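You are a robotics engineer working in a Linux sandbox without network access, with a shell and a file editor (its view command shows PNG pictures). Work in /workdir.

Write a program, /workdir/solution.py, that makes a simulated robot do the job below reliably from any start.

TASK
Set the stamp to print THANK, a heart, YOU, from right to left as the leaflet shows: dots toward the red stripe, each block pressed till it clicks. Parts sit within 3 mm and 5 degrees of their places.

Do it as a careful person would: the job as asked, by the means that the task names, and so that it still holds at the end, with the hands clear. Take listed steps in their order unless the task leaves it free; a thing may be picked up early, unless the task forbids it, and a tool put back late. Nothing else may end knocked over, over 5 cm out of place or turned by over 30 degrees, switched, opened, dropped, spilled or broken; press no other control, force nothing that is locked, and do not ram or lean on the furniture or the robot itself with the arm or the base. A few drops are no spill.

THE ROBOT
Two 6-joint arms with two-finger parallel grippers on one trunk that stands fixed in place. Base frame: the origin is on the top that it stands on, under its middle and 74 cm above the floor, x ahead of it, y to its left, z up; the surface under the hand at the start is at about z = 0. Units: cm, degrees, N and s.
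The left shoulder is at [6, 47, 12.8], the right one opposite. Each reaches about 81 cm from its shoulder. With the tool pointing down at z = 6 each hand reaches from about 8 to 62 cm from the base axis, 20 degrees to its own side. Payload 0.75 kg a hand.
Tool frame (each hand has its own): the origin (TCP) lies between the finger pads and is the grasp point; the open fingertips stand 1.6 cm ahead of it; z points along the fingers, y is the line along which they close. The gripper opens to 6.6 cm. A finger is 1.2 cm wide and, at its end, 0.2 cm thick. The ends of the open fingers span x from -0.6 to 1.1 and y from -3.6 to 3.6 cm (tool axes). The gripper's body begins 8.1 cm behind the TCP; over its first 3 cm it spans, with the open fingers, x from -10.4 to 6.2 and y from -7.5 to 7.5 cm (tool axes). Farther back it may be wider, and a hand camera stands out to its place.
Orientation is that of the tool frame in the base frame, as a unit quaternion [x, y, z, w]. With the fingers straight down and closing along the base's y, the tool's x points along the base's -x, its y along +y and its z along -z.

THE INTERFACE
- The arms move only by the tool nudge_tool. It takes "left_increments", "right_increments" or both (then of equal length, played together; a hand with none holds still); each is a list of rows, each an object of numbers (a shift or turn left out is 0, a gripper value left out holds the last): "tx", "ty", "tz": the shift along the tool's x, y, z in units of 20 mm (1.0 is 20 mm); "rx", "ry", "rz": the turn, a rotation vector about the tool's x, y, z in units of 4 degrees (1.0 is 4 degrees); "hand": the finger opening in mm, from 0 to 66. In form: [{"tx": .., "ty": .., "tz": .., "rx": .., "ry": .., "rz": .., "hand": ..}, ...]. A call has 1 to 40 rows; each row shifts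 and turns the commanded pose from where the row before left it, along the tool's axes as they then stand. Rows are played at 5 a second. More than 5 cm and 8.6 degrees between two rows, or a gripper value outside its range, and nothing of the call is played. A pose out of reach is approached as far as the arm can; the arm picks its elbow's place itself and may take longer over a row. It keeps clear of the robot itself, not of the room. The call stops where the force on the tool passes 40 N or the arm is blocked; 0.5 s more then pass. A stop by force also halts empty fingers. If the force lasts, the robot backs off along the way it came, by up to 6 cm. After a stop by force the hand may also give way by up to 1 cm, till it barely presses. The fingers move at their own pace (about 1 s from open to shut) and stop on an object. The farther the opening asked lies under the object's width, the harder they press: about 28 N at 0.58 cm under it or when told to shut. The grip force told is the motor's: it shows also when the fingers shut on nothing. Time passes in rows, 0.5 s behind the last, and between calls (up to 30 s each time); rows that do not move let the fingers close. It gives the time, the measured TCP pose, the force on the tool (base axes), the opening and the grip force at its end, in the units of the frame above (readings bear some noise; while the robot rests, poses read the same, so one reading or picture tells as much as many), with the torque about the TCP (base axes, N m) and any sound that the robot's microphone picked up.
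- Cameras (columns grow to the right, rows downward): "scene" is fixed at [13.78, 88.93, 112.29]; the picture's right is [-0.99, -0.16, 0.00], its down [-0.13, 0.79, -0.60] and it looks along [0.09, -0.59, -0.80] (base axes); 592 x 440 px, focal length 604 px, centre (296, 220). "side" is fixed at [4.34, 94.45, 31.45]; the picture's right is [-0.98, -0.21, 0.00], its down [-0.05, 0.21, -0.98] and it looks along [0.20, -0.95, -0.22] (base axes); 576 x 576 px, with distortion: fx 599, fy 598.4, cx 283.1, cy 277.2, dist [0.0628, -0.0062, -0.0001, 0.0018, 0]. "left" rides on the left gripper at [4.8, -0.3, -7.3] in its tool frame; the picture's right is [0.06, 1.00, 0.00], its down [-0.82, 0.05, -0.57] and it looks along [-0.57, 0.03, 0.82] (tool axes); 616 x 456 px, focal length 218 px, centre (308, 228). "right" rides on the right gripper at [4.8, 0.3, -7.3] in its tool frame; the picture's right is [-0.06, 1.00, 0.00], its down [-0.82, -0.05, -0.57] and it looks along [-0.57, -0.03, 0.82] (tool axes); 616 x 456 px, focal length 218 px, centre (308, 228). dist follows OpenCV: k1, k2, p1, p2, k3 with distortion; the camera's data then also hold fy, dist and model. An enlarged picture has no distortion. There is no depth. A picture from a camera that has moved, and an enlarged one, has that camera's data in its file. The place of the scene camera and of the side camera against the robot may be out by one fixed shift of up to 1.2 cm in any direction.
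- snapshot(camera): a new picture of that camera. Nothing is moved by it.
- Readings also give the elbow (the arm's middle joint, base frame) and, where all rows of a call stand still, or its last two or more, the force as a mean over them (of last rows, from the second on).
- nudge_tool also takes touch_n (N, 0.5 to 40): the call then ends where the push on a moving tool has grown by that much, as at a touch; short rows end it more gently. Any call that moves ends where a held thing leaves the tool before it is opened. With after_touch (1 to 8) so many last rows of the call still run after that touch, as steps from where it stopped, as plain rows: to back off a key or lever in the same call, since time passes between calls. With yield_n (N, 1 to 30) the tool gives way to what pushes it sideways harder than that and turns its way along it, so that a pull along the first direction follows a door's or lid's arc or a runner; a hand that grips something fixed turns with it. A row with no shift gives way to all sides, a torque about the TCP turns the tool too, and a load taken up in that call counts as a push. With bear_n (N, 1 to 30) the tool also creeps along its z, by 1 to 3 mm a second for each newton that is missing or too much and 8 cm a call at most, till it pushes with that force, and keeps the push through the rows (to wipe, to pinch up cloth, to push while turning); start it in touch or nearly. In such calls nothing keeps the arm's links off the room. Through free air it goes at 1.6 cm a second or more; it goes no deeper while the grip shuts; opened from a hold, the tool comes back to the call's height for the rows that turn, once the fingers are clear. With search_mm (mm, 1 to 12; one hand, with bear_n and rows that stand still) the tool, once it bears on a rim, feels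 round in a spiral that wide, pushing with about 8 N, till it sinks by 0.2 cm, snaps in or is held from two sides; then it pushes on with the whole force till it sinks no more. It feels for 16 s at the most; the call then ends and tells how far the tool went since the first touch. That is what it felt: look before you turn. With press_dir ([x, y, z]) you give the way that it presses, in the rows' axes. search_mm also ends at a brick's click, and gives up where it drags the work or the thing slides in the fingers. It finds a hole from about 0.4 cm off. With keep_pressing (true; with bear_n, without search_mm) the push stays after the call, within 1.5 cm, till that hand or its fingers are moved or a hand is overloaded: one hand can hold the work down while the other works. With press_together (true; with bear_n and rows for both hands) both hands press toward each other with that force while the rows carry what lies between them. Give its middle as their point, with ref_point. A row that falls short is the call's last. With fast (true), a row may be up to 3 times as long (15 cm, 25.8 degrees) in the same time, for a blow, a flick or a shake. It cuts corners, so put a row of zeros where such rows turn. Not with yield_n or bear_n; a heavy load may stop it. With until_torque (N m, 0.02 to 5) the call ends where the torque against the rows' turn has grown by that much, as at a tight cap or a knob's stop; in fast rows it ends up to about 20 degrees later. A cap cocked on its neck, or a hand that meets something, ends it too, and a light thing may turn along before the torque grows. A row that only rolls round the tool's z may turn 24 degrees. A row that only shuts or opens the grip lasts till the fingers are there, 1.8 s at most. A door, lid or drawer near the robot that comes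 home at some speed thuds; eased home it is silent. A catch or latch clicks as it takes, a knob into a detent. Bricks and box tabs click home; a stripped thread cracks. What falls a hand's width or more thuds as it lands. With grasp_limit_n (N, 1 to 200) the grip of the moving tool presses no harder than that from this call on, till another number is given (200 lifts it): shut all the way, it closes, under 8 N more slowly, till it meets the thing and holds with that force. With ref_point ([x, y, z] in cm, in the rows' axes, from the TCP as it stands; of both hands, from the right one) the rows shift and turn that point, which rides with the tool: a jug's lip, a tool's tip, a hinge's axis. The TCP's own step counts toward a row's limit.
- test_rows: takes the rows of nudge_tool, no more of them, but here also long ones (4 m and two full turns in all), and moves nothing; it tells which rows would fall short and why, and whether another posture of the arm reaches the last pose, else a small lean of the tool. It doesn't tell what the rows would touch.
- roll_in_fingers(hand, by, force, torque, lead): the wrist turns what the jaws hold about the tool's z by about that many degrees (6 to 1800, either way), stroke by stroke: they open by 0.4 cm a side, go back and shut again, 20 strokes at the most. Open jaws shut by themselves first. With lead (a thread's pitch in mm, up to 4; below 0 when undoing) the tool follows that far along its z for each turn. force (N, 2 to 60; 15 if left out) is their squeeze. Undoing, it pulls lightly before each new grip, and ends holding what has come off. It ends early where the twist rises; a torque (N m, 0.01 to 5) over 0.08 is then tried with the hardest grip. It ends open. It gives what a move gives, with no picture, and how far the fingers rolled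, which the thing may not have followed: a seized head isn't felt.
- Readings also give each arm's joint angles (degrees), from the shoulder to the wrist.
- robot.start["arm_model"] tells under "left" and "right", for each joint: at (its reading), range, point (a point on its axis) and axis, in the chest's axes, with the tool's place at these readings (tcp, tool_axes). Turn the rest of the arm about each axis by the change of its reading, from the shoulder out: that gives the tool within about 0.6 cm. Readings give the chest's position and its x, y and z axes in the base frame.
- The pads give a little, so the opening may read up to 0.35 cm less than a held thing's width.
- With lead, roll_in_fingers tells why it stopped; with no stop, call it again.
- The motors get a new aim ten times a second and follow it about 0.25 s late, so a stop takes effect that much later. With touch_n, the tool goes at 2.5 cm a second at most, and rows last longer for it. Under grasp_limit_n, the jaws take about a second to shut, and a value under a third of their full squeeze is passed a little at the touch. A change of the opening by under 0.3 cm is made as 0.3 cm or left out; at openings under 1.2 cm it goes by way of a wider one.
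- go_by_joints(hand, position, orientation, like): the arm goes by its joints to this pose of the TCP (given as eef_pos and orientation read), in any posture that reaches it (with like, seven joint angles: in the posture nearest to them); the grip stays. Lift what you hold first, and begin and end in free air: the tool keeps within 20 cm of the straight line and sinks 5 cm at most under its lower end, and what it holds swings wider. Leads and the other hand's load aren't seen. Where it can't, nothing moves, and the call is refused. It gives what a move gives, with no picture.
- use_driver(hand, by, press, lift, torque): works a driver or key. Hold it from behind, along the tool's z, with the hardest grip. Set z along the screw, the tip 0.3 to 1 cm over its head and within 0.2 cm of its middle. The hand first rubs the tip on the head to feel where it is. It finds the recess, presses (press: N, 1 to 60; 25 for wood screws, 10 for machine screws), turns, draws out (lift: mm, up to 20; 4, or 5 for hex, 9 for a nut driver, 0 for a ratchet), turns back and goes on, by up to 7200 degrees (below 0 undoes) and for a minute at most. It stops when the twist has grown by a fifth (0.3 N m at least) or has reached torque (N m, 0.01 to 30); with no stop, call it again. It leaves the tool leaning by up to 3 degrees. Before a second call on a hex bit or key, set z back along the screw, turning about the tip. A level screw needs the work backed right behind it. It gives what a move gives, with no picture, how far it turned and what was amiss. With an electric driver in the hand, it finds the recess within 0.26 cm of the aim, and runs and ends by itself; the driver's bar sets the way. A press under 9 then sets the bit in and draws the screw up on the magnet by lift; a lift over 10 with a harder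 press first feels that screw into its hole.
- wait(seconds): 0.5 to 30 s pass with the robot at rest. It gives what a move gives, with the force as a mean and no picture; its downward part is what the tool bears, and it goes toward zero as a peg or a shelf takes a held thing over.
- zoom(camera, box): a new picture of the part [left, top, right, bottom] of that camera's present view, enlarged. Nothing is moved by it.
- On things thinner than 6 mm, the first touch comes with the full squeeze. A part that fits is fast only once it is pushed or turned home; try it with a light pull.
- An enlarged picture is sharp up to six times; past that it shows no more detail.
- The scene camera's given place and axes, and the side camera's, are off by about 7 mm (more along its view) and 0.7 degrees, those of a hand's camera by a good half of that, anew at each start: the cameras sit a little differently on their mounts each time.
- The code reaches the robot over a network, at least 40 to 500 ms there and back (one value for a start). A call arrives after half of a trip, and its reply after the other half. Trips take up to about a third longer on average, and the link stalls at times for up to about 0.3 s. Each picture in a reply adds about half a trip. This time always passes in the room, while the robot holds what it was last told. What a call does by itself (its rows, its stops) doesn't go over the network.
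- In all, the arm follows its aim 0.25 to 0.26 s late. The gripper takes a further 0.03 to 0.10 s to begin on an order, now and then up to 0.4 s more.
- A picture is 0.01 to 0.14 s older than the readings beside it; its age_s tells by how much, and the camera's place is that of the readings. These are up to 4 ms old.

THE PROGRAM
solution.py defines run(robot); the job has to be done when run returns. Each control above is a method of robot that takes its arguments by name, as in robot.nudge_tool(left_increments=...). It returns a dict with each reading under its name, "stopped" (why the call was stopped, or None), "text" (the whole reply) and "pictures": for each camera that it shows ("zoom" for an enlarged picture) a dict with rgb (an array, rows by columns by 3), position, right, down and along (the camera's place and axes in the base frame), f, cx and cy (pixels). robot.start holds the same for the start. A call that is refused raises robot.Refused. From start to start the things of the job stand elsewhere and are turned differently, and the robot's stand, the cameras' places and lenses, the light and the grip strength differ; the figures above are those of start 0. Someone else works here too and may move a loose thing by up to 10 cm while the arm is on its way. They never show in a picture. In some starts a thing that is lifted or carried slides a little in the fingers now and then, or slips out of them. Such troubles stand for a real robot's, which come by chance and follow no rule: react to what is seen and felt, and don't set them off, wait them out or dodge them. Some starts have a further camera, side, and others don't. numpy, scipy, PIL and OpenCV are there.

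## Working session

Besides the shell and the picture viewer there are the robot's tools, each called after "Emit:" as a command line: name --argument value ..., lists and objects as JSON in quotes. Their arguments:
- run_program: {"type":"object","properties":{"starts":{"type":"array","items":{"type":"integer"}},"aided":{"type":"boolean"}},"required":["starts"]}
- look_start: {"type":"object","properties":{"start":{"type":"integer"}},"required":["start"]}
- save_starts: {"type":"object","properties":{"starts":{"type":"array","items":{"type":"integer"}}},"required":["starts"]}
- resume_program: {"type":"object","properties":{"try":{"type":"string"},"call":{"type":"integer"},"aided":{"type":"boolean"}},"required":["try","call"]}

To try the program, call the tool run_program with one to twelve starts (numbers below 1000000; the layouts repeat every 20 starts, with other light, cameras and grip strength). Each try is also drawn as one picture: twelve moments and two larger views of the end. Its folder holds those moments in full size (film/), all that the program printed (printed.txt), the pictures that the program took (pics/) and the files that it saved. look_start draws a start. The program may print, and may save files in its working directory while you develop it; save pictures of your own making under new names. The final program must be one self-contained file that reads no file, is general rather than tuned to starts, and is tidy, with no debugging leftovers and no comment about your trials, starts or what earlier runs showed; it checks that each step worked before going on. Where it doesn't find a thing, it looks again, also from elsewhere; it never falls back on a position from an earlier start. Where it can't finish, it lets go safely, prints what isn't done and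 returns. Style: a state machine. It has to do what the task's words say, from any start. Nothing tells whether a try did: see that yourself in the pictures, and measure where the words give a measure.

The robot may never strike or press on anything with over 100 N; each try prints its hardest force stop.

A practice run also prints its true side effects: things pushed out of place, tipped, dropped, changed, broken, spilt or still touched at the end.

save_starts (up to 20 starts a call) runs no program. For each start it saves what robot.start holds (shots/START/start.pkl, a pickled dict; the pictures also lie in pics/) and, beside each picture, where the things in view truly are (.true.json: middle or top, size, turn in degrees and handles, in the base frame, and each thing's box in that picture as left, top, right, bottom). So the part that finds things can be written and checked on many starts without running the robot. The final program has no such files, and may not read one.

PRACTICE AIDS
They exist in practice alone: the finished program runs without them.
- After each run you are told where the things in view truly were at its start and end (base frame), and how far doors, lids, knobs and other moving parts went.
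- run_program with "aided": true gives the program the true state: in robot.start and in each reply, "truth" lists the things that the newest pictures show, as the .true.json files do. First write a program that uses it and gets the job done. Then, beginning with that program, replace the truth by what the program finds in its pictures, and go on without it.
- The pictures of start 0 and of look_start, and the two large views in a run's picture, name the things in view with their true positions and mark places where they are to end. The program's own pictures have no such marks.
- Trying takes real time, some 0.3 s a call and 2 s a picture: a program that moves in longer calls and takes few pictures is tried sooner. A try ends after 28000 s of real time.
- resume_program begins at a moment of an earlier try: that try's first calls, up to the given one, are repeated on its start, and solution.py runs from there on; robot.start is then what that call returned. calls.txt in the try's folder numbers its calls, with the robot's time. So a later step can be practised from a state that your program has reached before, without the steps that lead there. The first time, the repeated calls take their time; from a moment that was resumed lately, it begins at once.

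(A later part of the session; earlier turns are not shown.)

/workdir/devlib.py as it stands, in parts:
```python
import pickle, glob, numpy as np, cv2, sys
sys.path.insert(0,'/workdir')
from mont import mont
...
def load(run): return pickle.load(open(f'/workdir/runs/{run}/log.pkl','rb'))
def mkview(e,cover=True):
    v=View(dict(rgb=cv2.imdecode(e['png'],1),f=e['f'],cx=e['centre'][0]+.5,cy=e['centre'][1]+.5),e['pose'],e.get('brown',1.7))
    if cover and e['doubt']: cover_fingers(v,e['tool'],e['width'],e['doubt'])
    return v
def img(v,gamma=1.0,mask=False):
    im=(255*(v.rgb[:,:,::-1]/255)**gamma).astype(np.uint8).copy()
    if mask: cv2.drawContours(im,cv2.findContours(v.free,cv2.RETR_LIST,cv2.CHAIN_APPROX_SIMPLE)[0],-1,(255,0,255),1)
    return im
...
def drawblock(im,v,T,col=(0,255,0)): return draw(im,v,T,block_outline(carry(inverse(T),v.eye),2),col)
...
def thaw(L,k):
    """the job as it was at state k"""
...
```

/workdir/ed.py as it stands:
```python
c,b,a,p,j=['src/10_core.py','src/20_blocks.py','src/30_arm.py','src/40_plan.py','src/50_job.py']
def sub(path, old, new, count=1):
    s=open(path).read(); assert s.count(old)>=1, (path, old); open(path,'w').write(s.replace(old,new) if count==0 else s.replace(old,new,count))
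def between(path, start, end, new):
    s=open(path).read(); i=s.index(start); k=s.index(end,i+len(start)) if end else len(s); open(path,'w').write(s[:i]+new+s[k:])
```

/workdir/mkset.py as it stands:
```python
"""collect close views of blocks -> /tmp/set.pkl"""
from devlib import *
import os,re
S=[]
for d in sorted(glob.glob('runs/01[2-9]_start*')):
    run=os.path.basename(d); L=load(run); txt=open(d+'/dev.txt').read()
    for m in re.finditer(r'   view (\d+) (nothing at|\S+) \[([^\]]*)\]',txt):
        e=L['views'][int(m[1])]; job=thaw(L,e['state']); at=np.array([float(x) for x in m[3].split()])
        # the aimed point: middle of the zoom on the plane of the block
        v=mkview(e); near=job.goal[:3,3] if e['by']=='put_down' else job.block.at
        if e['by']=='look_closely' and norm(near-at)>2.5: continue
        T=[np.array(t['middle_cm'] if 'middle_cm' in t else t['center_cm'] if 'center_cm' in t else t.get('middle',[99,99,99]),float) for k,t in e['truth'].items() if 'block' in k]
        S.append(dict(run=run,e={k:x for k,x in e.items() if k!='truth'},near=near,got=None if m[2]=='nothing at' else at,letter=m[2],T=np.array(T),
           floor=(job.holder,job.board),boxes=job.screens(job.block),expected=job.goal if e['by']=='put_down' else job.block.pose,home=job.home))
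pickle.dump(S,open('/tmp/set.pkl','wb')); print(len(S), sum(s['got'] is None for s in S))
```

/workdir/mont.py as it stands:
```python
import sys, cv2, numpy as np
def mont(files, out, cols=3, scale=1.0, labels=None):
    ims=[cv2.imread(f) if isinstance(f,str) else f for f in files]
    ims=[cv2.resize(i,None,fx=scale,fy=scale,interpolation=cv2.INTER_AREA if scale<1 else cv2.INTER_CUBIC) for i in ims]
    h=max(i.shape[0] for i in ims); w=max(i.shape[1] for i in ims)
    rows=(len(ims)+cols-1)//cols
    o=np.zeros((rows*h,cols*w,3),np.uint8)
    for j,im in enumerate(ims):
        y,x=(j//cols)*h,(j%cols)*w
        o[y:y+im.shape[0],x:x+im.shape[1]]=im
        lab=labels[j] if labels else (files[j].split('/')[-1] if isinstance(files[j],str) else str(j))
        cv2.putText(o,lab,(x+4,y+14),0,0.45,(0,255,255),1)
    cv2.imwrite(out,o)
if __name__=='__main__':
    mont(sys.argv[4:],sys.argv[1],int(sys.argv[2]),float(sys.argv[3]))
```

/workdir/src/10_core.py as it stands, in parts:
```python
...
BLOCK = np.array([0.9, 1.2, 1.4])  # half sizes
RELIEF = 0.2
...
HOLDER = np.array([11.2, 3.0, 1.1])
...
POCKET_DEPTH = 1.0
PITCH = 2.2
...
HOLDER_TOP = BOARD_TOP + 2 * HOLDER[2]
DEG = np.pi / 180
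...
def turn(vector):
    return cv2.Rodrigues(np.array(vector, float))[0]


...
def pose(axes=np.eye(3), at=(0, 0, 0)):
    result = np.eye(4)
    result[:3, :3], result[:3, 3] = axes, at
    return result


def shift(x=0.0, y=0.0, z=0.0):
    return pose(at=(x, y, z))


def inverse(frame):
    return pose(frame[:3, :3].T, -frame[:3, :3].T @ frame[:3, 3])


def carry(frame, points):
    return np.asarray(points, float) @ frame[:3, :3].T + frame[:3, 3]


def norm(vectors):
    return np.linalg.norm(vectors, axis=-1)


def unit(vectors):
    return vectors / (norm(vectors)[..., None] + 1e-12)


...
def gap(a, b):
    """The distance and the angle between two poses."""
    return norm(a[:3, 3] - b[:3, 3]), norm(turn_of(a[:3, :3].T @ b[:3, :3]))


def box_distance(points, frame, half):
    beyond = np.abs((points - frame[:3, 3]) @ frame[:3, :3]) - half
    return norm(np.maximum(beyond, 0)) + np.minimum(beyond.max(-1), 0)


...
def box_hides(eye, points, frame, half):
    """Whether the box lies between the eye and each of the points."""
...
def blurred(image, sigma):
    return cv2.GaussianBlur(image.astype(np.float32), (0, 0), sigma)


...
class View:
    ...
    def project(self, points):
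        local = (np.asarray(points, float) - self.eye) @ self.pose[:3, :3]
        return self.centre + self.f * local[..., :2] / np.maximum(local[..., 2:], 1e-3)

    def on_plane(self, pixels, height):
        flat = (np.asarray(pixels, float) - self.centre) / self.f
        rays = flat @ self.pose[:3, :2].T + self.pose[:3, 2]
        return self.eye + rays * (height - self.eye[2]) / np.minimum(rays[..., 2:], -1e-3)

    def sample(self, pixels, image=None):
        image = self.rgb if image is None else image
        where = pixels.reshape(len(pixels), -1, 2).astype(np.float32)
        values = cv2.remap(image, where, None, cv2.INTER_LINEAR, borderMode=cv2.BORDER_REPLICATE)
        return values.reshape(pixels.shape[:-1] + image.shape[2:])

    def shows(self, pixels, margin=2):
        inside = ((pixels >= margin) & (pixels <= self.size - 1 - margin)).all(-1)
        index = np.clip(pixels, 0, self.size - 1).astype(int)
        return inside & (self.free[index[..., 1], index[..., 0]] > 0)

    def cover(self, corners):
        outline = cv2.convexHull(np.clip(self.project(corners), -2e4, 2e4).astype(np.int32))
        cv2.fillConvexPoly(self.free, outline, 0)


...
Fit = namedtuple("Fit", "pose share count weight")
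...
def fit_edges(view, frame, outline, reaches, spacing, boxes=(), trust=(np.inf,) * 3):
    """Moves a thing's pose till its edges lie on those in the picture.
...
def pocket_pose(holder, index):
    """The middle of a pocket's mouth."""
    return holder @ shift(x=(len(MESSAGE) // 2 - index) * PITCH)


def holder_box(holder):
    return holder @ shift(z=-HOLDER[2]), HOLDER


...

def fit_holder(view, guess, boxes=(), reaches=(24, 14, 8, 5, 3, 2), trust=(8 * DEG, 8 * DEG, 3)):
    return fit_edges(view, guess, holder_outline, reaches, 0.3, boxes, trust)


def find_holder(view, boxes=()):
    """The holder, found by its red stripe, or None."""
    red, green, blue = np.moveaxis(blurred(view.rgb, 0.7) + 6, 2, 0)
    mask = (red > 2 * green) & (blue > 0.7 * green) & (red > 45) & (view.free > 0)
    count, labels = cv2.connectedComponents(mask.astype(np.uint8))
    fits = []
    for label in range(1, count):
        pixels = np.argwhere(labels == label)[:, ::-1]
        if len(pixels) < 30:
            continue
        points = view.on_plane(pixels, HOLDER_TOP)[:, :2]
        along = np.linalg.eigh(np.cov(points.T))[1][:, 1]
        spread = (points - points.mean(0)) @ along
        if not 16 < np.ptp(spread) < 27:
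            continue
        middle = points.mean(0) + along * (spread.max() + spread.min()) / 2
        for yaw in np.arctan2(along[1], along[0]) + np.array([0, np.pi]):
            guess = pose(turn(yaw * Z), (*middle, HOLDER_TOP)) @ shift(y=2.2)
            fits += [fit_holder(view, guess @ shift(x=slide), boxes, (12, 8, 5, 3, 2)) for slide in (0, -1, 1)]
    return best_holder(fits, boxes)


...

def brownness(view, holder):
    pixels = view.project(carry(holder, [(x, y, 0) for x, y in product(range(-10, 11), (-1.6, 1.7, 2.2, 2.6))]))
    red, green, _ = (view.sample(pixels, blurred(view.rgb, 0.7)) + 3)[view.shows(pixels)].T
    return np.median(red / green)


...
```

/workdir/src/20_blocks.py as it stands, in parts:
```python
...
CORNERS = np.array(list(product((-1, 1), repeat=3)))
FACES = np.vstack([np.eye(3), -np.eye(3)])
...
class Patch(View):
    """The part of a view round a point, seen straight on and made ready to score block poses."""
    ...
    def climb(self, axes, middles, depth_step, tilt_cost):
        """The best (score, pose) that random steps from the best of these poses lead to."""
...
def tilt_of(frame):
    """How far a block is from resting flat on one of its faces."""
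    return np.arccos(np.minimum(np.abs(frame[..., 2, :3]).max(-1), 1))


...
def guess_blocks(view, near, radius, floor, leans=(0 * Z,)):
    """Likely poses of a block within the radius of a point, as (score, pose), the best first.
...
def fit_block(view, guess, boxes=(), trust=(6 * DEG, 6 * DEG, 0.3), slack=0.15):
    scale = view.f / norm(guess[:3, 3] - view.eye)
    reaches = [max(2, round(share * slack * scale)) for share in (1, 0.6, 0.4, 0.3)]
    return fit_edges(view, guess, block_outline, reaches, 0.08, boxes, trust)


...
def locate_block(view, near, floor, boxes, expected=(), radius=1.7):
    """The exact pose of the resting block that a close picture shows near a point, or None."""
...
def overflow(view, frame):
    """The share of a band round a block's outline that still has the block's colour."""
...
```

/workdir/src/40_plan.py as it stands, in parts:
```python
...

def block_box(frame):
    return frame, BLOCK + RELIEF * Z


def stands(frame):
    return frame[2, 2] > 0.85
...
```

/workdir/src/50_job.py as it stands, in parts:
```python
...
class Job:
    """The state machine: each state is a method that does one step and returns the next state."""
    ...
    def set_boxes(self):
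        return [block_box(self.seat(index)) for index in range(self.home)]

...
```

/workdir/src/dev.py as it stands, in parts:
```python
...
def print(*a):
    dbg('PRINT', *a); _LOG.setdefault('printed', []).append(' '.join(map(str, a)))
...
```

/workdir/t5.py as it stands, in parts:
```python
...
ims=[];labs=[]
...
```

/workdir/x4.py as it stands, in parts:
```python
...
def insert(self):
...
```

```bash
cd /workdir && python3 - <<'E'
from devlib import *
L=load('014_start26')
for k,t in list(L['truth'].items()): print(k,t)
E
python3 - <<'E'
import sys; sys.path.insert(0,'/workdir')
import os; os.chdir('/workdir')
from ed import *
sub('mkset.py',"np.array(t['middle_cm'] if 'middle_cm' in t else t['center_cm'] if 'center_cm' in t else t.get('middle',[99,99,99]),float)","np.array(t['centre'],float)")
E
time python3 mkset.py
```

```text
letter a block {'name': 'letter a block', 'centre': [18.2, -3.2, 3.5], 'size': [1.8, 2.4, 3.0], 'yaw': -90.0, 'tilt': 0, 'foot_top_z': [2.0, 5.0]}
heart type block {'name': 'heart type block', 'centre': [22.1, 12.9, 1.7], 'size': [1.8, 2.4, 3.0], 'yaw': 14.0, 'tilt': 90, 'foot_top_z': [0.8, 2.6]}
letter k block {'name': 'letter k block', 'centre': [18.6, 29.2, 1.7], 'size': [1.8, 2.4, 3.0], 'yaw': -132.0, 'tilt': 90, 'foot_top_z': [0.8, 2.6]}
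letter n block {'name': 'letter n block', 'centre': [30.7, -15.1, 2.3], 'size': [1.8, 2.4, 3.0], 'yaw': -129.0, 'tilt': 0, 'foot_top_z': [0.8, 3.8]}
letter h block {'name': 'letter h block', 'centre': [18.2, -7.5, 3.5], 'size': [1.8, 2.4, 3.0], 'yaw': -90.0, 'tilt': 0, 'foot_top_z': [2.0, 5.0]}
letter o block {'name': 'letter o block', 'centre': [27.5, -25.0, 1.7], 'size': [1.8, 2.4, 3.0], 'yaw': 177.0, 'tilt': 90, 'foot_top_z': [0.8, 2.6]}
letter t block {'name': 'letter t block', 'centre': [18.2, -9.7, 3.5], 'size': [1.8, 2.4, 3.0], 'yaw': -90.0, 'tilt': 0, 'foot_top_z': [2.0, 5.0]}
letter u block {'name': 'letter u block', 'centre': [7.3, -22.9, 0.9], 'size': [1.8, 2.4, 3.0], 'yaw': -105.0, 'tilt': 90, 'foot_top_z': [0.0, 1.8]}
letter y block {'name': 'letter y block', 'centre': [15.4, -32.7, 1.7], 'size': [1.8, 2.4, 3.0], 'yaw': -141.0, 'tilt': 90, 'foot_top_z': [0.8, 2.6]}
blue project board {'name': 'blue project board', 'centre': [26.5, -1.9, 0.4], 'size': [72.0, 33.0, 0.8], 'yaw': -90.0, 'tilt': 0, 'foot_top_z': [0.0, 0.8]}
letter e block {'name': 'letter e block', 'centre': [22.5, 20.6, 2.3], 'size': [1.8, 2.4, 3.0], 'yaw': -90.0, 'tilt': 0, 'foot_top_z': [0.8, 3.8]}
brown type holder {'name': 'brown type holder', 'centre': [18.2, -0.9, 1.9], 'size': [22.4, 6.0, 2.2], 'yaw': -90.0, 'tilt': 0, 'foot_top_z': [0.8, 3.0]}
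stamp leaflet {'name': 'stamp leaflet', 'centre': [57.8, -2.0, 13.3], 'size': [42.0, 19.3, 26.5], 'yaw': -90.0, 'tilt': 0, 'foot_top_z': [0.0, 26.5]}
letter v block {'name': 'letter v block', 'centre': [15.0, -24.4, 2.3], 'size': [1.8, 2.4, 3.0], 'yaw': -90.0, 'tilt': 0, 'foot_top_z': [0.8, 3.8]}
letter l block {'name': 'letter l block', 'centre': [15.0, 20.6, 2.3], 'size': [1.8, 2.4, 3.0], 'yaw': -90.0, 'tilt': 0, 'foot_top_z': [0.8, 3.8]}
2513 630
real	0m6.409s
user	0m5.973s
sys	0m0.528s
```

```bash
cd /workdir && cat > t16.py <<'E'
from devlib import *
S=pickle.load(open('/tmp/set.pkl','rb'))
from collections import Counter
C=Counter(); ph=[];ms=[]
for i,s in enumerate(S):
    dn=norm(s['T']-s['near']).min()
    if s['got'] is None:
        k='miss' if dn<1.5 else 'none ok'
        if k=='miss': ms.append(i)
    else:
        d=norm(s['T']-s['got']).min()
        k='ok' if d<0.9 else 'phantom'
        if k=='phantom': ph.append(i)
    C[s['run'][:3],k]+=1
print(sorted(C.items()))
print(Counter(S[i]['run'] for i in ph)); print(Counter(S[i]['run'] for i in ms))
pickle.dump((ph,ms),open('/tmp/phms.pkl','wb'))
E
python3 t16.py
```

```text
[(('012', 'miss'), 2), (('012', 'none ok'), 306), (('012', 'ok'), 818), (('012', 'phantom'), 59), (('013', 'miss'), 2), (('013', 'none ok'), 180), (('013', 'ok'), 554), (('013', 'phantom'), 61), (('014', 'miss'), 17), (('014', 'none ok'), 123), (('014', 'ok'), 368), (('014', 'phantom'), 23)]
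Counter({'013_start16': 48, '012_start6': 18, '012_start11': 13, '012_start4': 13, '014_start33': 9, '013_start23': 6, '013_start13': 5, '012_start0': 4, '014_start26': 4, '014_start30': 4, '012_start1': 3, '014_start34': 3, '012_start12': 2, '012_start5': 2, '012_start8': 2, '012_start9': 2, '014_start27': 2, '013_start14': 1, '013_start24': 1, '014_start22': 1})
Counter({'014_start30': 15, '013_start24': 2, '014_start27': 2, '012_start2': 1, '012_start4': 1})
```

```bash
cd /workdir && cat > t17.py <<'E'
from devlib import *
S=pickle.load(open('/tmp/set.pkl','rb')); ph,ms=pickle.load(open('/tmp/phms.pkl','rb'))
def floor_fn(s):
    j=Job.__new__(Job); j.holder,j.board=s['floor']; return j.floor
if __name__=='__main__':
    from collections import Counter
    seen=Counter(); ims=[]; lab=[]
    for i in (ph if sys.argv[1]=='p' else ms):
        s=S[i]; seen[s['run']]+=1
        if seen[s['run']]>int(sys.argv[2]): continue
        v=mkview(s['e']); im=img(v,.8)
        f=locate_block(v,s['near'],floor_fn(s),s['boxes'],[s['expected']])
        if f is not None: drawblock(im,v,f)
        ims.append(im); lab.append(f"{i} {s['run']} {s['letter']} {norm(s['T']-(s['near'] if s['got'] is None else s['got'])).min():.1f}")
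    mont(ims,'v/a.jpg',6,.5,lab)
E
python3 t17.py p 3
```

```text
(no output)
```

View /workdir/v/a.jpg

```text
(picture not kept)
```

```bash
cd /workdir && python3 t17.py m 8
```

```text
(no output)
```

View /workdir/v/a.jpg

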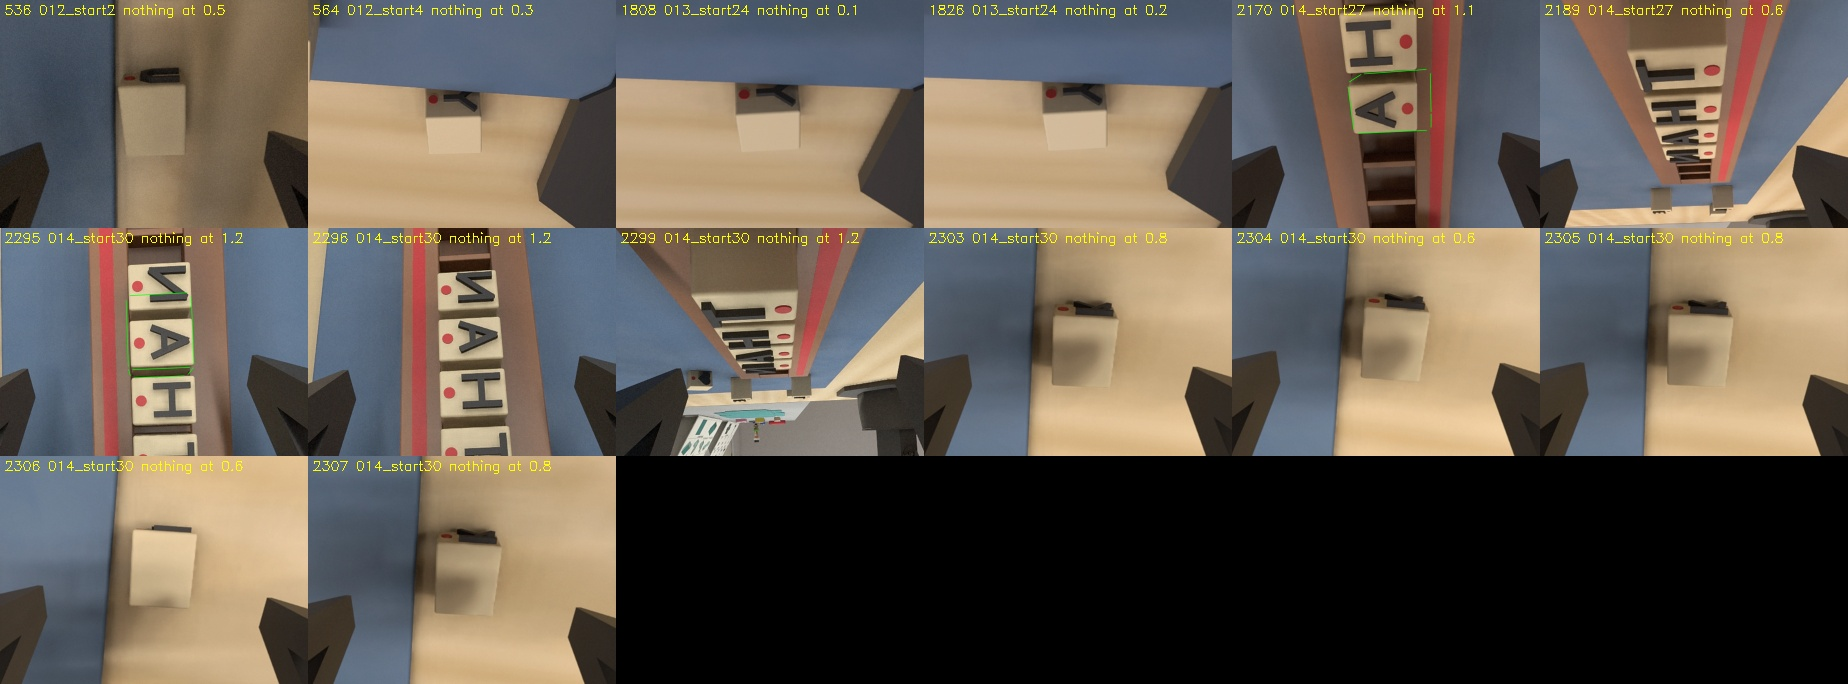

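```bash
cd /workdir && cat > t18.py <<'E'
from t17 import *
ims=[];lab=[]
for i in map(int,sys.argv[1:]):
    s=S[i]; v=mkview(s['e']); near=s['near']; im=img(v,.8)
    guesses = guess_blocks(v, near, 1.7, floor_fn(s), [18 * DEG * axis for axis in (0 * Z, X, -X, Y, -Y)])[:3]
    frame=s['expected']; score, frame = Patch(v, near, 10).climb(frame[None, :3, :3], frame[None, :3, 3], 0.1, 0.3); guesses.append((score+.05,frame))
    print(i,s['run'],s['e']['by'])
    for sc,g in guesses:
        f=fit_block(v,g,s['boxes']); print('   ',round(sc,2),round(f.share,2),f.count,round(tilt_of(f.pose)/DEG),f.pose[:3,3], norm(s['T']-f.pose[:3,3]).min().round(2))
    drawblock(im,v,f.pose); ims.append(im); lab.append(str(i))
mont(ims,'v/a.jpg',3,.9,lab)
E
python3 t18.py 536 564 1808 2303 2306 2307; grep -n "nothing at" runs/014_start30/dev.txt | tail -20
```

```text
536 012_start2 pick
    0.6 0.59 104 11 [13.87 -8.7   0.94] 0.56
    0.6 0.58 102 8 [13.87 -8.81  1.28] 0.63
    0.6 0.59 104 11 [13.87 -8.71  0.95] 0.56
    0.65 0.62 109 8 [13.87 -8.8   1.26] 0.63
564 012_start4 look_closely
    0.47 0.29 43 25 [  6.61 -31.78   1.28] 1.85
    0.43 0.36 63 16 [  7.13 -31.57   0.92] 1.27
    0.42 0.29 44 25 [  6.55 -31.77   1.74] 2.05
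    0.45 0.45 80 11 [  7.96 -31.54   1.16] 0.51
1808 013_start24 look_closely
    0.46 0.25 38 27 [  6.85 -31.73   1.09] 1.58
    0.43 0.24 43 11 [  6.83 -31.82   1.76] 1.82
    0.43 0.22 38 11 [  6.81 -31.8    1.75] 1.83
    0.43 0.36 64 17 [  7.47 -31.6    0.82] 0.94
2303 014_start30 pick
    0.6 0.96 49 1 [24.51 41.26  0.98] 0.65
    0.6 0.96 49 1 [24.52 41.26  0.97] 0.64
    0.58 0.98 50 3 [24.47 41.23  1.1 ] 0.7
    0.65 0.98 50 2 [24.54 41.28  0.85] 0.63
2306 014_start30 pick
    0.67 1.0 31 1 [24.5  41.27  0.9 ] 0.66
    0.64 1.0 31 1 [24.51 41.24  1.02] 0.65
    0.63 1.0 31 1 [24.52 41.23  1.03] 0.64
    0.75 1.0 31 0 [24.47 41.3   0.66] 0.74
2307 014_start30 pick
    0.6 0.96 48 3 [24.55 41.24  0.88] 0.6
    0.6 0.96 48 2 [24.53 41.22  1.  ] 0.62
    0.6 0.96 48 2 [24.53 41.22  1.02] 0.62
    0.65 0.96 48 2 [24.55 41.24  0.92] 0.6
503:[740 1209s]    view 196 nothing at [41.78 36.42  2.  ]
506:[745 1219s]    view 197 nothing at [27.22 -1.04  4.35]
510:[748 1225s]    view 198 nothing at [27.22 -1.04  4.35]
515:[762 1263s]    view 202 nothing at [28.18 40.2   0.99]
516:[765 1271s]    view 203 nothing at [28.18 40.2   0.99]
521:[771 1286s]    view 204 nothing at [27.22 -1.04  4.35]
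530:[813 1391s]    view 217 nothing at [26.93 11.62  4.16]
531:[816 1398s]    view 218 nothing at [26.93 11.62  4.16]
540:[822 1410s]    view 220 nothing at [24.29 41.07  1.11]
547:[826 1416s]    view 221 nothing at [24.55 41.02  1.16]
551:[829 1420s]    view 222 nothing at [24.29 41.07  1.11]
558:[833 1427s]    view 223 nothing at [24.55 41.02  1.16]
562:[836 1432s]    view 224 nothing at [24.29 41.07  1.11]
569:[840 1437s]    view 225 nothing at [24.55 41.02  1.16]
573:[845 1452s]    view 226 nothing at [27.22 -1.04  4.35]
577:[851 1468s]    view 227 nothing at [24.29 41.07  1.11]
584:[855 1474s]    view 228 nothing at [24.55 41.02  1.16]
594:[869 1508s]    view 232 nothing at [27.22 -1.04  4.35]
598:[874 1519s]    view 233 nothing at [24.29 41.07  1.11]
605:[878 1525s]    view 234 nothing at [24.55 41.02  1.16]
```

View /workdir/v/a.jpg

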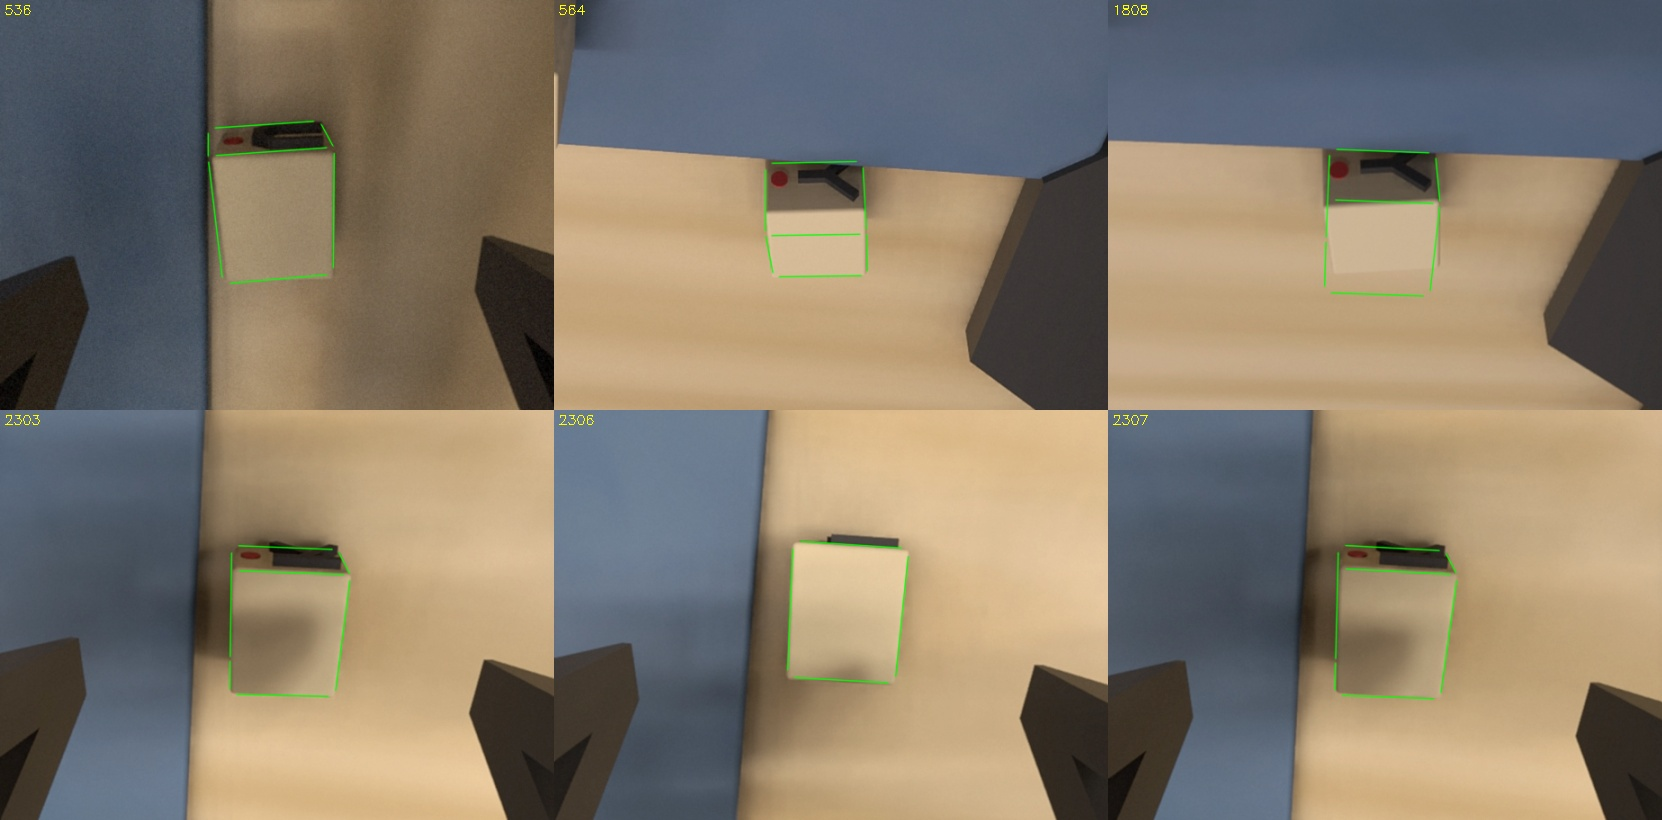

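```bash
cd /workdir && cat > t19.py <<'E'
from t17 import *
from multiprocessing import Pool
cv2.setNumThreads(1)
def streaks(view, frame, boxes):
    """How sharp the strongest marks are on a block's sides, which are plain on a real one."""
    grid = np.indices((15, 15)).T / 7 - 1
    marks = [0.0]
    for face in FACES[FACES[:, 2] == 0]:
        points = carry(frame, face * BLOCK + (grid[..., :1] * np.roll(face, 1) + grid[..., 1:] * np.roll(face, 2)) * (BLOCK - 0.25))
        if unit(view.eye - points[7, 7]) @ frame[:3, :3] @ face > 0.25:
            pixels = view.project(points)
            seen = np.all([view.shows(pixels)] + [~box_hides(view.eye, points, *box) for box in boxes], axis=0)
            logs = np.log(view.sample(pixels, blurred(view.rgb.mean(2), 1)) + 10)
            marks += list(np.abs(cv2.Laplacian(logs, -1))[seen])
    return np.percentile(marks, 90)
def one(i):
    s=S[i]; v=mkview(s['e']); near=s['near']
    boxes=[b for b in s['boxes'] if norm(b[0][:3,3]-s['expected'][:3,3])>1.5]
    guesses = guess_blocks(v, near, 1.7, floor_fn(s), [18 * DEG * axis for axis in (0 * Z, X, -X, Y, -Y)])[:6]
    frame=s['expected']; score, frame = Patch(v, near, 10).climb(frame[None, :3, :3], frame[None, :3, 3], 0.1, 0.3); guesses.append((score+.05,frame))
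    out=[]
    for sc,g in guesses:
        f=fit_block(v,g,boxes); out.append((sc,f.share,f.count,tilt_of(f.pose),gap(f.pose,g)[0],streaks(v,f.pose,boxes),overflow(v,f.pose),norm(s['T']-f.pose[:3,3]).min(),f.pose))
    return i,out
if __name__=='__main__':
    rng=np.random.default_rng(0)
    idx=sorted(set(ph+ms+[i for i,s in enumerate(S) if s['got'] is None and rng.random()<.5]+[i for i,s in enumerate(S) if s['got'] is not None and (rng.random()<.25 or s['run'][:3]=='014')]))
    print(len(idx),flush=True)
    with Pool(2) as p: R=dict(p.map(one,idx,8))
    pickle.dump(R,open('/tmp/feat.pkl','wb'))
E
export OMP_NUM_THREADS=1 OPENBLAS_NUM_THREADS=1; time python3 t19.py
```

```text
1177
real	3m23.919s
user	6m43.067s
sys	0m0.348s
```

```bash
cd /workdir && cat > t20.py <<'E'
from t17 import *
R=pickle.load(open('/tmp/feat.pkl','rb'))
real=[];fake=[]
for i,out in R.items():
    ok=[o for o in out if o[0]>.3 and o[1]>.5 and o[2]>60]
    if not ok: continue
    o=max(ok,key=lambda o:o[0]+o[1]-.3*o[3]-.2*o[4])
    s=S[i]; j=Job.__new__(Job); j.holder,j.board=s['floor']; j.home=s['home']
    pen=min([box_distance(carry(o[8],np.vstack([CORNERS,[0,0,0]])*(BLOCK-.45)),*b).min() for b in j.set_boxes()]+[9])
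    (real if o[7]<1.5 and norm(j.holder[:2,3]-o[8][:2,3])>12 or o[7]<.8 else fake).append((i,)+o[:8]+(pen,))
real=np.array(real);fake=np.array(fake)
print(len(real),len(fake))
for n,k in dict(score=1,share=2,count=3,streak=6,overflow=7,pen=9).items(): print(n,np.percentile(real[:,k],[0,1,3,10,50,90,97,99,100]))
print('sum',np.percentile(real[:,1]+real[:,2],[0,1,3,10,50]))
print('fakes');
for f in fake[fake[:,9]>0]: print(int(f[0]),f[[1,2,3,6,7,8]])
print('real odd')
for f in real[(real[:,6]>.1)|(real[:,1]+real[:,2]<1.25)|(real[:,9]<0)]: print(int(f[0]),S[int(f[0])]['letter'],f[[1,2,3,6,7,8,9]])
E
python3 t20.py
```

```text
800 146
score [0.31 0.44 0.54 0.63 0.78 0.89 0.92 0.98 1.  ]
share [0.59 0.65 0.76 0.81 0.9  1.   1.   1.   1.  ]
count [ 65.    84.98 103.97 128.9  167.   199.   210.03 214.01 219.  ]
streak [0.   0.   0.   0.01 0.04 0.09 0.12 0.15 1.3 ]
overflow [0.   0.   0.   0.   0.   0.18 0.44 0.51 0.68]
pen [-0.49  0.47  2.3   6.66  9.    9.    9.    9.    9.  ]
sum [0.9  1.23 1.35 1.47 1.68]
fakes
165 [  0.39   0.71 106.     0.     0.48  11.9 ]
166 [ 0.37  0.53 80.    0.07  0.5  11.35]
352 [ 0.35  0.52 71.    0.34  0.06  2.79]
384 [ 0.39  0.63 81.    0.31  0.09  2.48]
454 [  0.32   0.72 126.     0.52   0.04   3.2 ]
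455 [ 0.35  0.54 95.    0.45  0.05  2.86]
471 [ 0.34  0.54 95.    0.31  0.21  1.97]
504 [ 0.3   0.65 82.    0.86  0.42  8.77]
554 [ 0.5   0.71 91.    0.66  0.11 10.59]
575 [  0.88   0.99 175.     0.12   0.     0.82]
576 [  0.89   0.97 170.     0.05   0.     1.11]
580 [  0.8    0.95 142.     0.02   0.     1.13]
591 [  0.8    0.84 148.     0.05   0.     1.02]
596 [  0.73   0.8  181.     0.06   0.     0.98]
597 [  0.91   0.88 155.     0.05   0.     0.98]
599 [ 0.45  0.61 86.    0.    0.48 12.97]
608 [  0.87   0.91 160.     0.06   0.     0.88]
643 [  0.33   0.85 115.     0.81   0.16   2.69]
757 [ 0.36  0.67 90.    0.77  0.01  7.33]
784 [  0.91   1.   176.     0.     0.     0.93]
787 [  0.85   1.   176.     0.05   0.     0.89]
795 [  0.81   0.84 148.     0.04   0.     0.9 ]
800 [  0.85   0.99 175.     0.04   0.     0.92]
803 [  0.83   0.99 175.     0.04   0.     0.89]
805 [  0.41   0.71 106.     0.     0.49  12.32]
809 [ 0.4   0.63 83.    0.    0.03  3.87]
817 [  0.43   0.71 106.     0.     0.48  12.33]
819 [  0.35   0.64 113.     0.4    0.04   3.15]
838 [  0.32   0.59 132.     0.43   0.04   2.9 ]
923 [ 0.32  0.75 79.    0.    0.12 11.74]
1059 [ 0.41  0.64 96.    0.    0.49 15.92]
1069 [  0.4    0.67 100.     0.     0.49  15.94]
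1098 [ 0.5   0.67 63.    0.81  0.03 11.38]
1101 [ 0.39  0.6  75.    0.8   0.   10.92]
1107 [ 0.53  0.64 93.    0.87  0.   11.53]
1278 [ 0.41  0.57 84.    0.44  0.15 10.53]
1291 [  0.34   0.64 115.     0.23   0.11   4.58]
1297 [  0.3    0.62 112.     0.24   0.11   4.57]
1300 [ 0.38  0.59 87.    0.37  0.13  4.77]
1309 [  0.33   0.62 113.     0.2    0.13   4.62]
1312 [ 0.31  0.73 98.    0.44  0.14  4.75]
1321 [  0.32   0.56 102.     0.47   0.07   4.48]
1327 [ 0.31  0.65 86.    0.46  0.14  5.68]
1333 [  0.34   0.61 111.     0.23   0.13   4.6 ]
1336 [ 0.34  0.6  86.    0.46  0.14  4.84]
1342 [  0.33   0.65 117.     0.19   0.13   4.58]
1347 [ 0.36  0.62 92.    0.48  0.13  4.87]
1356 [ 0.34  0.53 96.    0.18  0.11  4.57]
1359 [  0.34   0.61 111.     0.2    0.11   4.55]
1362 [  0.33   0.63 114.     0.18   0.14   4.6 ]
1365 [ 0.35  0.72 94.    0.49  0.14  4.79]
1432 [ 0.31  0.65 95.    0.79  0.1   9.17]
1467 [  0.9    0.99 175.     0.08   0.     1.37]
1468 [  0.9    0.94 166.     0.     0.     1.35]
1483 [  0.78   0.84 126.     0.07   0.01   1.23]
1484 [  0.85   1.   176.     0.05   0.     1.22]
1486 [  0.81   0.77 116.     0.06   0.     1.16]
1487 [  0.82   0.99 175.     0.05   0.     1.25]
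1491 [  0.85   0.93 164.     0.06   0.     1.23]
1492 [  0.79   0.97 170.     0.     0.     1.26]
1570 [  0.31   0.81 105.     0.43   0.13  12.39]
1733 [  0.43   0.73 110.     0.     0.05   9.41]
1734 [  0.36   0.74 107.     1.01   0.11   9.56]
1735 [  0.41   0.66 119.     0.92   0.15  10.08]
1759 [  0.87   0.92 162.     0.09   0.     0.86]
1761 [  0.88   0.9  159.     0.05   0.     0.97]
1762 [  0.83   0.85 150.     0.06   0.     0.98]
1765 [  0.84   0.96 169.     0.05   0.     0.83]
1774 [  0.7    0.93 163.     0.08   0.     0.86]
1775 [  0.74   0.92 162.     0.04   0.     0.96]
1785 [  0.8    0.98 173.     0.04   0.     0.8 ]
1798 [  0.44   0.73 107.     0.     0.12  10.99]
1815 [ 0.41  0.6  90.    0.    0.55  2.98]
2027 [ 0.52  0.71 92.    1.18  0.12  0.98]
2043 [ 0.51  0.69 74.    0.15  0.03  0.86]
2062 [  0.33   0.8  111.     0.     0.13   7.69]
2065 [ 0.39  0.58 86.    0.43  0.21  4.53]
2076 [ 0.38  0.65 97.    0.    0.48  5.95]
2077 [ 0.41  0.59 89.    0.08  0.47  7.04]
2084 [ 0.45  0.61 92.    0.    0.49  6.46]
2093 [  0.52   0.95 145.     0.22   0.11   0.82]
2096 [  0.93   1.   176.     0.05   0.     0.84]
2097 [  0.89   1.   176.     0.05   0.     0.88]
2269 [ 0.46  0.77 79.    0.    0.27  0.99]
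2274 [  0.8    0.88 155.     0.05   0.     0.85]
2297 [ 0.43  0.51 92.    0.08  0.54  1.89]
2368 [  0.32   0.72 127.     0.07   0.04   3.55]
2383 [ 0.32  0.6  67.    0.23  0.3   6.83]
2402 [ 0.45  0.68 89.    0.51  0.03  7.03]
2430 [ 0.38  0.69 97.    0.87  0.02 10.1 ]
2431 [ 0.48  0.65 64.    0.8   0.01  9.55]
real odd
35 N [  0.89   0.88 155.     0.12   0.     0.42   9.  ]
47 Y [  0.84   0.89 157.     0.12   0.04   0.65   5.75]
316 Y [  0.77   0.73 110.     0.15   0.02   1.09   9.  ]
409 U [  0.36   0.82 161.     0.04   0.26   0.34   9.  ]
425 N [  0.83   0.98 173.     0.1    0.     0.45   7.19]
502 N [  0.37   0.64 143.     0.98   0.61   0.32   9.  ]
505 H [  0.71   0.86 194.     0.17   0.     0.61   9.  ]
612 U [  0.84   1.   176.     0.11   0.     0.76   9.  ]
938 T [  0.84   0.77 136.     0.12   0.08   0.72   9.  ]
953 N [  0.9    0.83 146.     0.11   0.     0.77   9.  ]
962 Y [  0.81   0.83 146.     0.12   0.     0.74   9.  ]
989 V [  0.76   0.86 194.     0.12   0.     0.04   9.  ]
1001 H [  0.89   0.93 164.     0.11   0.     0.27   9.  ]
1075 nothing at [ 0.47  0.74 90.    1.15  0.07  0.67 -0.33]
1385 V [  0.77   0.95 213.     0.11   0.     0.25   9.  ]
1405 N [  0.86   1.   176.     0.1    0.     0.34   9.  ]
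1439 N [  0.65   0.59 104.     0.03   0.     1.16   9.  ]
1562 E [  0.74   0.89 200.     0.13   0.     0.28   9.  ]
1578 O [  0.75   0.85 192.     0.12   0.     0.19   9.  ]
1587 A [  0.83   0.85 128.     0.14   0.     0.24   8.25]
1590 N [  0.88   0.88 155.     0.13   0.     0.22   9.  ]
1600 K [  0.79   0.9  159.     0.13   0.     0.37   9.  ]
1608 Y [  0.7    0.81 143.     0.12   0.     0.28   6.45]
1616 U [  0.88   0.89 156.     0.12   0.     0.18   8.19]
1652 N [  0.81   0.83 146.     0.1    0.     0.31   9.  ]
1741 V [  0.8    0.89 156.     0.12   0.     0.52   9.  ]
1779 O [  0.89   0.86 152.     0.12   0.     0.67   6.74]
1804 None [  0.42   0.72 139.     0.02   0.49   0.05   9.  ]
1964 K [  0.84   0.8  120.     0.11   0.01   0.3    6.65]
1997 N [  0.43   0.79 178.     0.03   0.45   0.28   9.  ]
2079 U [  0.45   0.79 177.     0.03   0.54   0.85   9.  ]
2170 nothing at [ 0.57  0.81 65.    1.24  0.16  0.79 -0.44]
2171 None [ 0.57  0.88 74.    1.3   0.15  0.74 -0.49]
2216 Y [  0.86   0.97 163.     0.1    0.     0.61   9.  ]
2253 T [  0.83   0.83 125.     0.1    0.     0.43   9.  ]
2254 T [ 0.83  0.78 89.    0.11  0.    0.5   9.  ]
2302 None [  0.53   0.65 141.     0.09   0.01   0.54   9.  ]
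2333 V [  0.77   0.84 189.     0.11   0.     0.62   9.  ]
2347 None [ 0.61  0.62 87.    0.37  0.    1.11  9.  ]
2351 T [  0.89   0.85 150.     0.11   0.     0.75   9.  ]
2356 H [  0.88   0.95 167.     0.13   0.     0.76   9.  ]
2361 H [  0.83   0.89 157.     0.11   0.     0.63   9.  ]
2372 nothing at [  0.31   0.59 132.     0.09   0.26   0.45   2.8 ]
2399 Y [  0.81   0.81 121.     0.12   0.     0.67   6.42]
2412 O [ 0.82  0.65 74.    0.16  0.    0.44  3.88]
2421 U [  0.68   0.88 154.     0.16   0.     0.49   3.85]
2422 U [  0.75   0.98 173.     0.11   0.     0.49   3.77]
```

```bash
cd /workdir && python3 - <<'E'
from ed import *
# holder: occluders relative to the guess
sub(c,'''def holder_box(holder):
    return holder @ shift(z=-HOLDER[2]), HOLDER
''','''def seat_pose(holder, index):
    """The pose of a block that is home in this pocket."""
    return pocket_pose(holder, index) @ shift(z=BLOCK[2] - POCKET_DEPTH)


def block_box(frame):
    return frame, BLOCK + RELIEF * Z


def holder_box(holder):
    return holder @ shift(z=-HOLDER[2]), HOLDER


def seated_boxes(holder, filled):
    return [block_box(seat_pose(holder, index)) for index in range(filled)]
''')
sub(p,'''def block_box(frame):
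    return frame, BLOCK + RELIEF * Z


''','')
between(c,'def fit_holder','    red, green, blue','''def fit_holder(view, guess, filled, reaches=(24, 14, 8, 5, 3, 2), trust=(8 * DEG, 8 * DEG, 3)):
    return fit_edges(view, guess, holder_outline, reaches, 0.3, seated_boxes(guess, filled), trust)


def find_holder(view, filled, expected=None):
    """The fit of the holder with so many pockets filled, found by its red stripe or near the expected pose, or None."""
''')
between(c,'    fits = []\n    for label','def brownness','''    fits = [] if expected is None else [fit_holder(view, expected @ shift(x=slide), filled) for slide in (0, -PITCH, PITCH)]
    for label in range(1, count):
        pixels = np.argwhere(labels == label)[:, ::-1]
        if len(pixels) < 30:
            continue
        points = view.on_plane(pixels, HOLDER_TOP)[:, :2]
        along = np.linalg.eigh(np.cov(points.T))[1][:, 1]
        spread = (points - points.mean(0)) @ along
        if not 16 < np.ptp(spread) < 27:
            continue
        middle = points.mean(0) + along * (spread.max() + spread.min()) / 2
        for yaw in np.arctan2(along[1], along[0]) + np.array([0, np.pi]):
            guess = pose(turn(yaw * Z), (*middle, HOLDER_TOP)) @ shift(y=2.2)
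            fits += [fit_holder(view, guess @ shift(x=slide), filled, (12, 8, 5, 3, 2)) for slide in (0, -1, 1)]
    good = [fit for fit in fits if fit.share > 0.65 and fit.count > 200 - 13 * filled]
    return max(good, key=lambda fit: fit.count, default=None)


''')
E
cat > t21.py <<'E'
from devlib import *
import os
rows=[]
for d in sorted(glob.glob('runs/01[34]_start*')):
    run=os.path.basename(d); L=load(run)
    for e in L['views']:
        if e['by'] not in('check_holder','finish') or e['f']>300: continue
        job=thaw(L,e['state']); v=mkview(e)
        if e['held'] is not None: v.cover(carry(e['tool']@e['held'],CORNERS*(BLOCK+.3)))
        H=thaw(L,[k for k,s in enumerate(L['states']) if s[1]=='survey'][0]).holder
        f=[fit_holder(v,H@shift(x=s),job.home) for s in (0,-PITCH,PITCH)]
        off=[carry(inverse(H),x.pose[:3,3])[0] for x in f]
        w=[x for x,o in zip(f,off) if abs(o)>1.2]
        w=max(w,key=lambda x:x.count) if w else Fit(0,0,0,0)
        rows.append((job.home,f[0].share,f[0].count,w.share,w.count,off[0]))
        if f[0].count<w.count+15 or f[0].share<w.share+.08: print(run,e['n'],e['by'],np.array(rows[-1]))
r=np.array(rows); print(len(r)); print(np.percentile(r[:,1],[0,2,10,50]),np.percentile(r[:,3],[50,90,98,100]),np.percentile(r[:,2]-r[:,4],[0,2,10,50]))
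E
time python3 t21.py
```

```text
013_start15 227 finish [  9.     0.86 158.     0.79 105.     0.06]
013_start16 235 check_holder [  8.     0.65 101.     0.59  61.     0.16]
013_start19 210 finish [  9.     0.82 148.     0.76  93.    -0.09]
013_start21 200 finish [  9.     0.82 157.     0.76 104.    -0.13]
013_start24 256 finish [  9.     0.91 147.     0.71 135.    -0.06]
013_start32 249 finish [  9.     0.91 234.     0.76 228.     0.45]
014_start27 352 finish [  9.     0.9  244.     0.85 201.    -0.37]
226
[0.56 0.68 0.82 0.94] [0.57 0.72 0.8  0.85] [  6.  17.  39. 113.]
real	0m9.616s
user	0m9.542s
sys	0m0.220s
```

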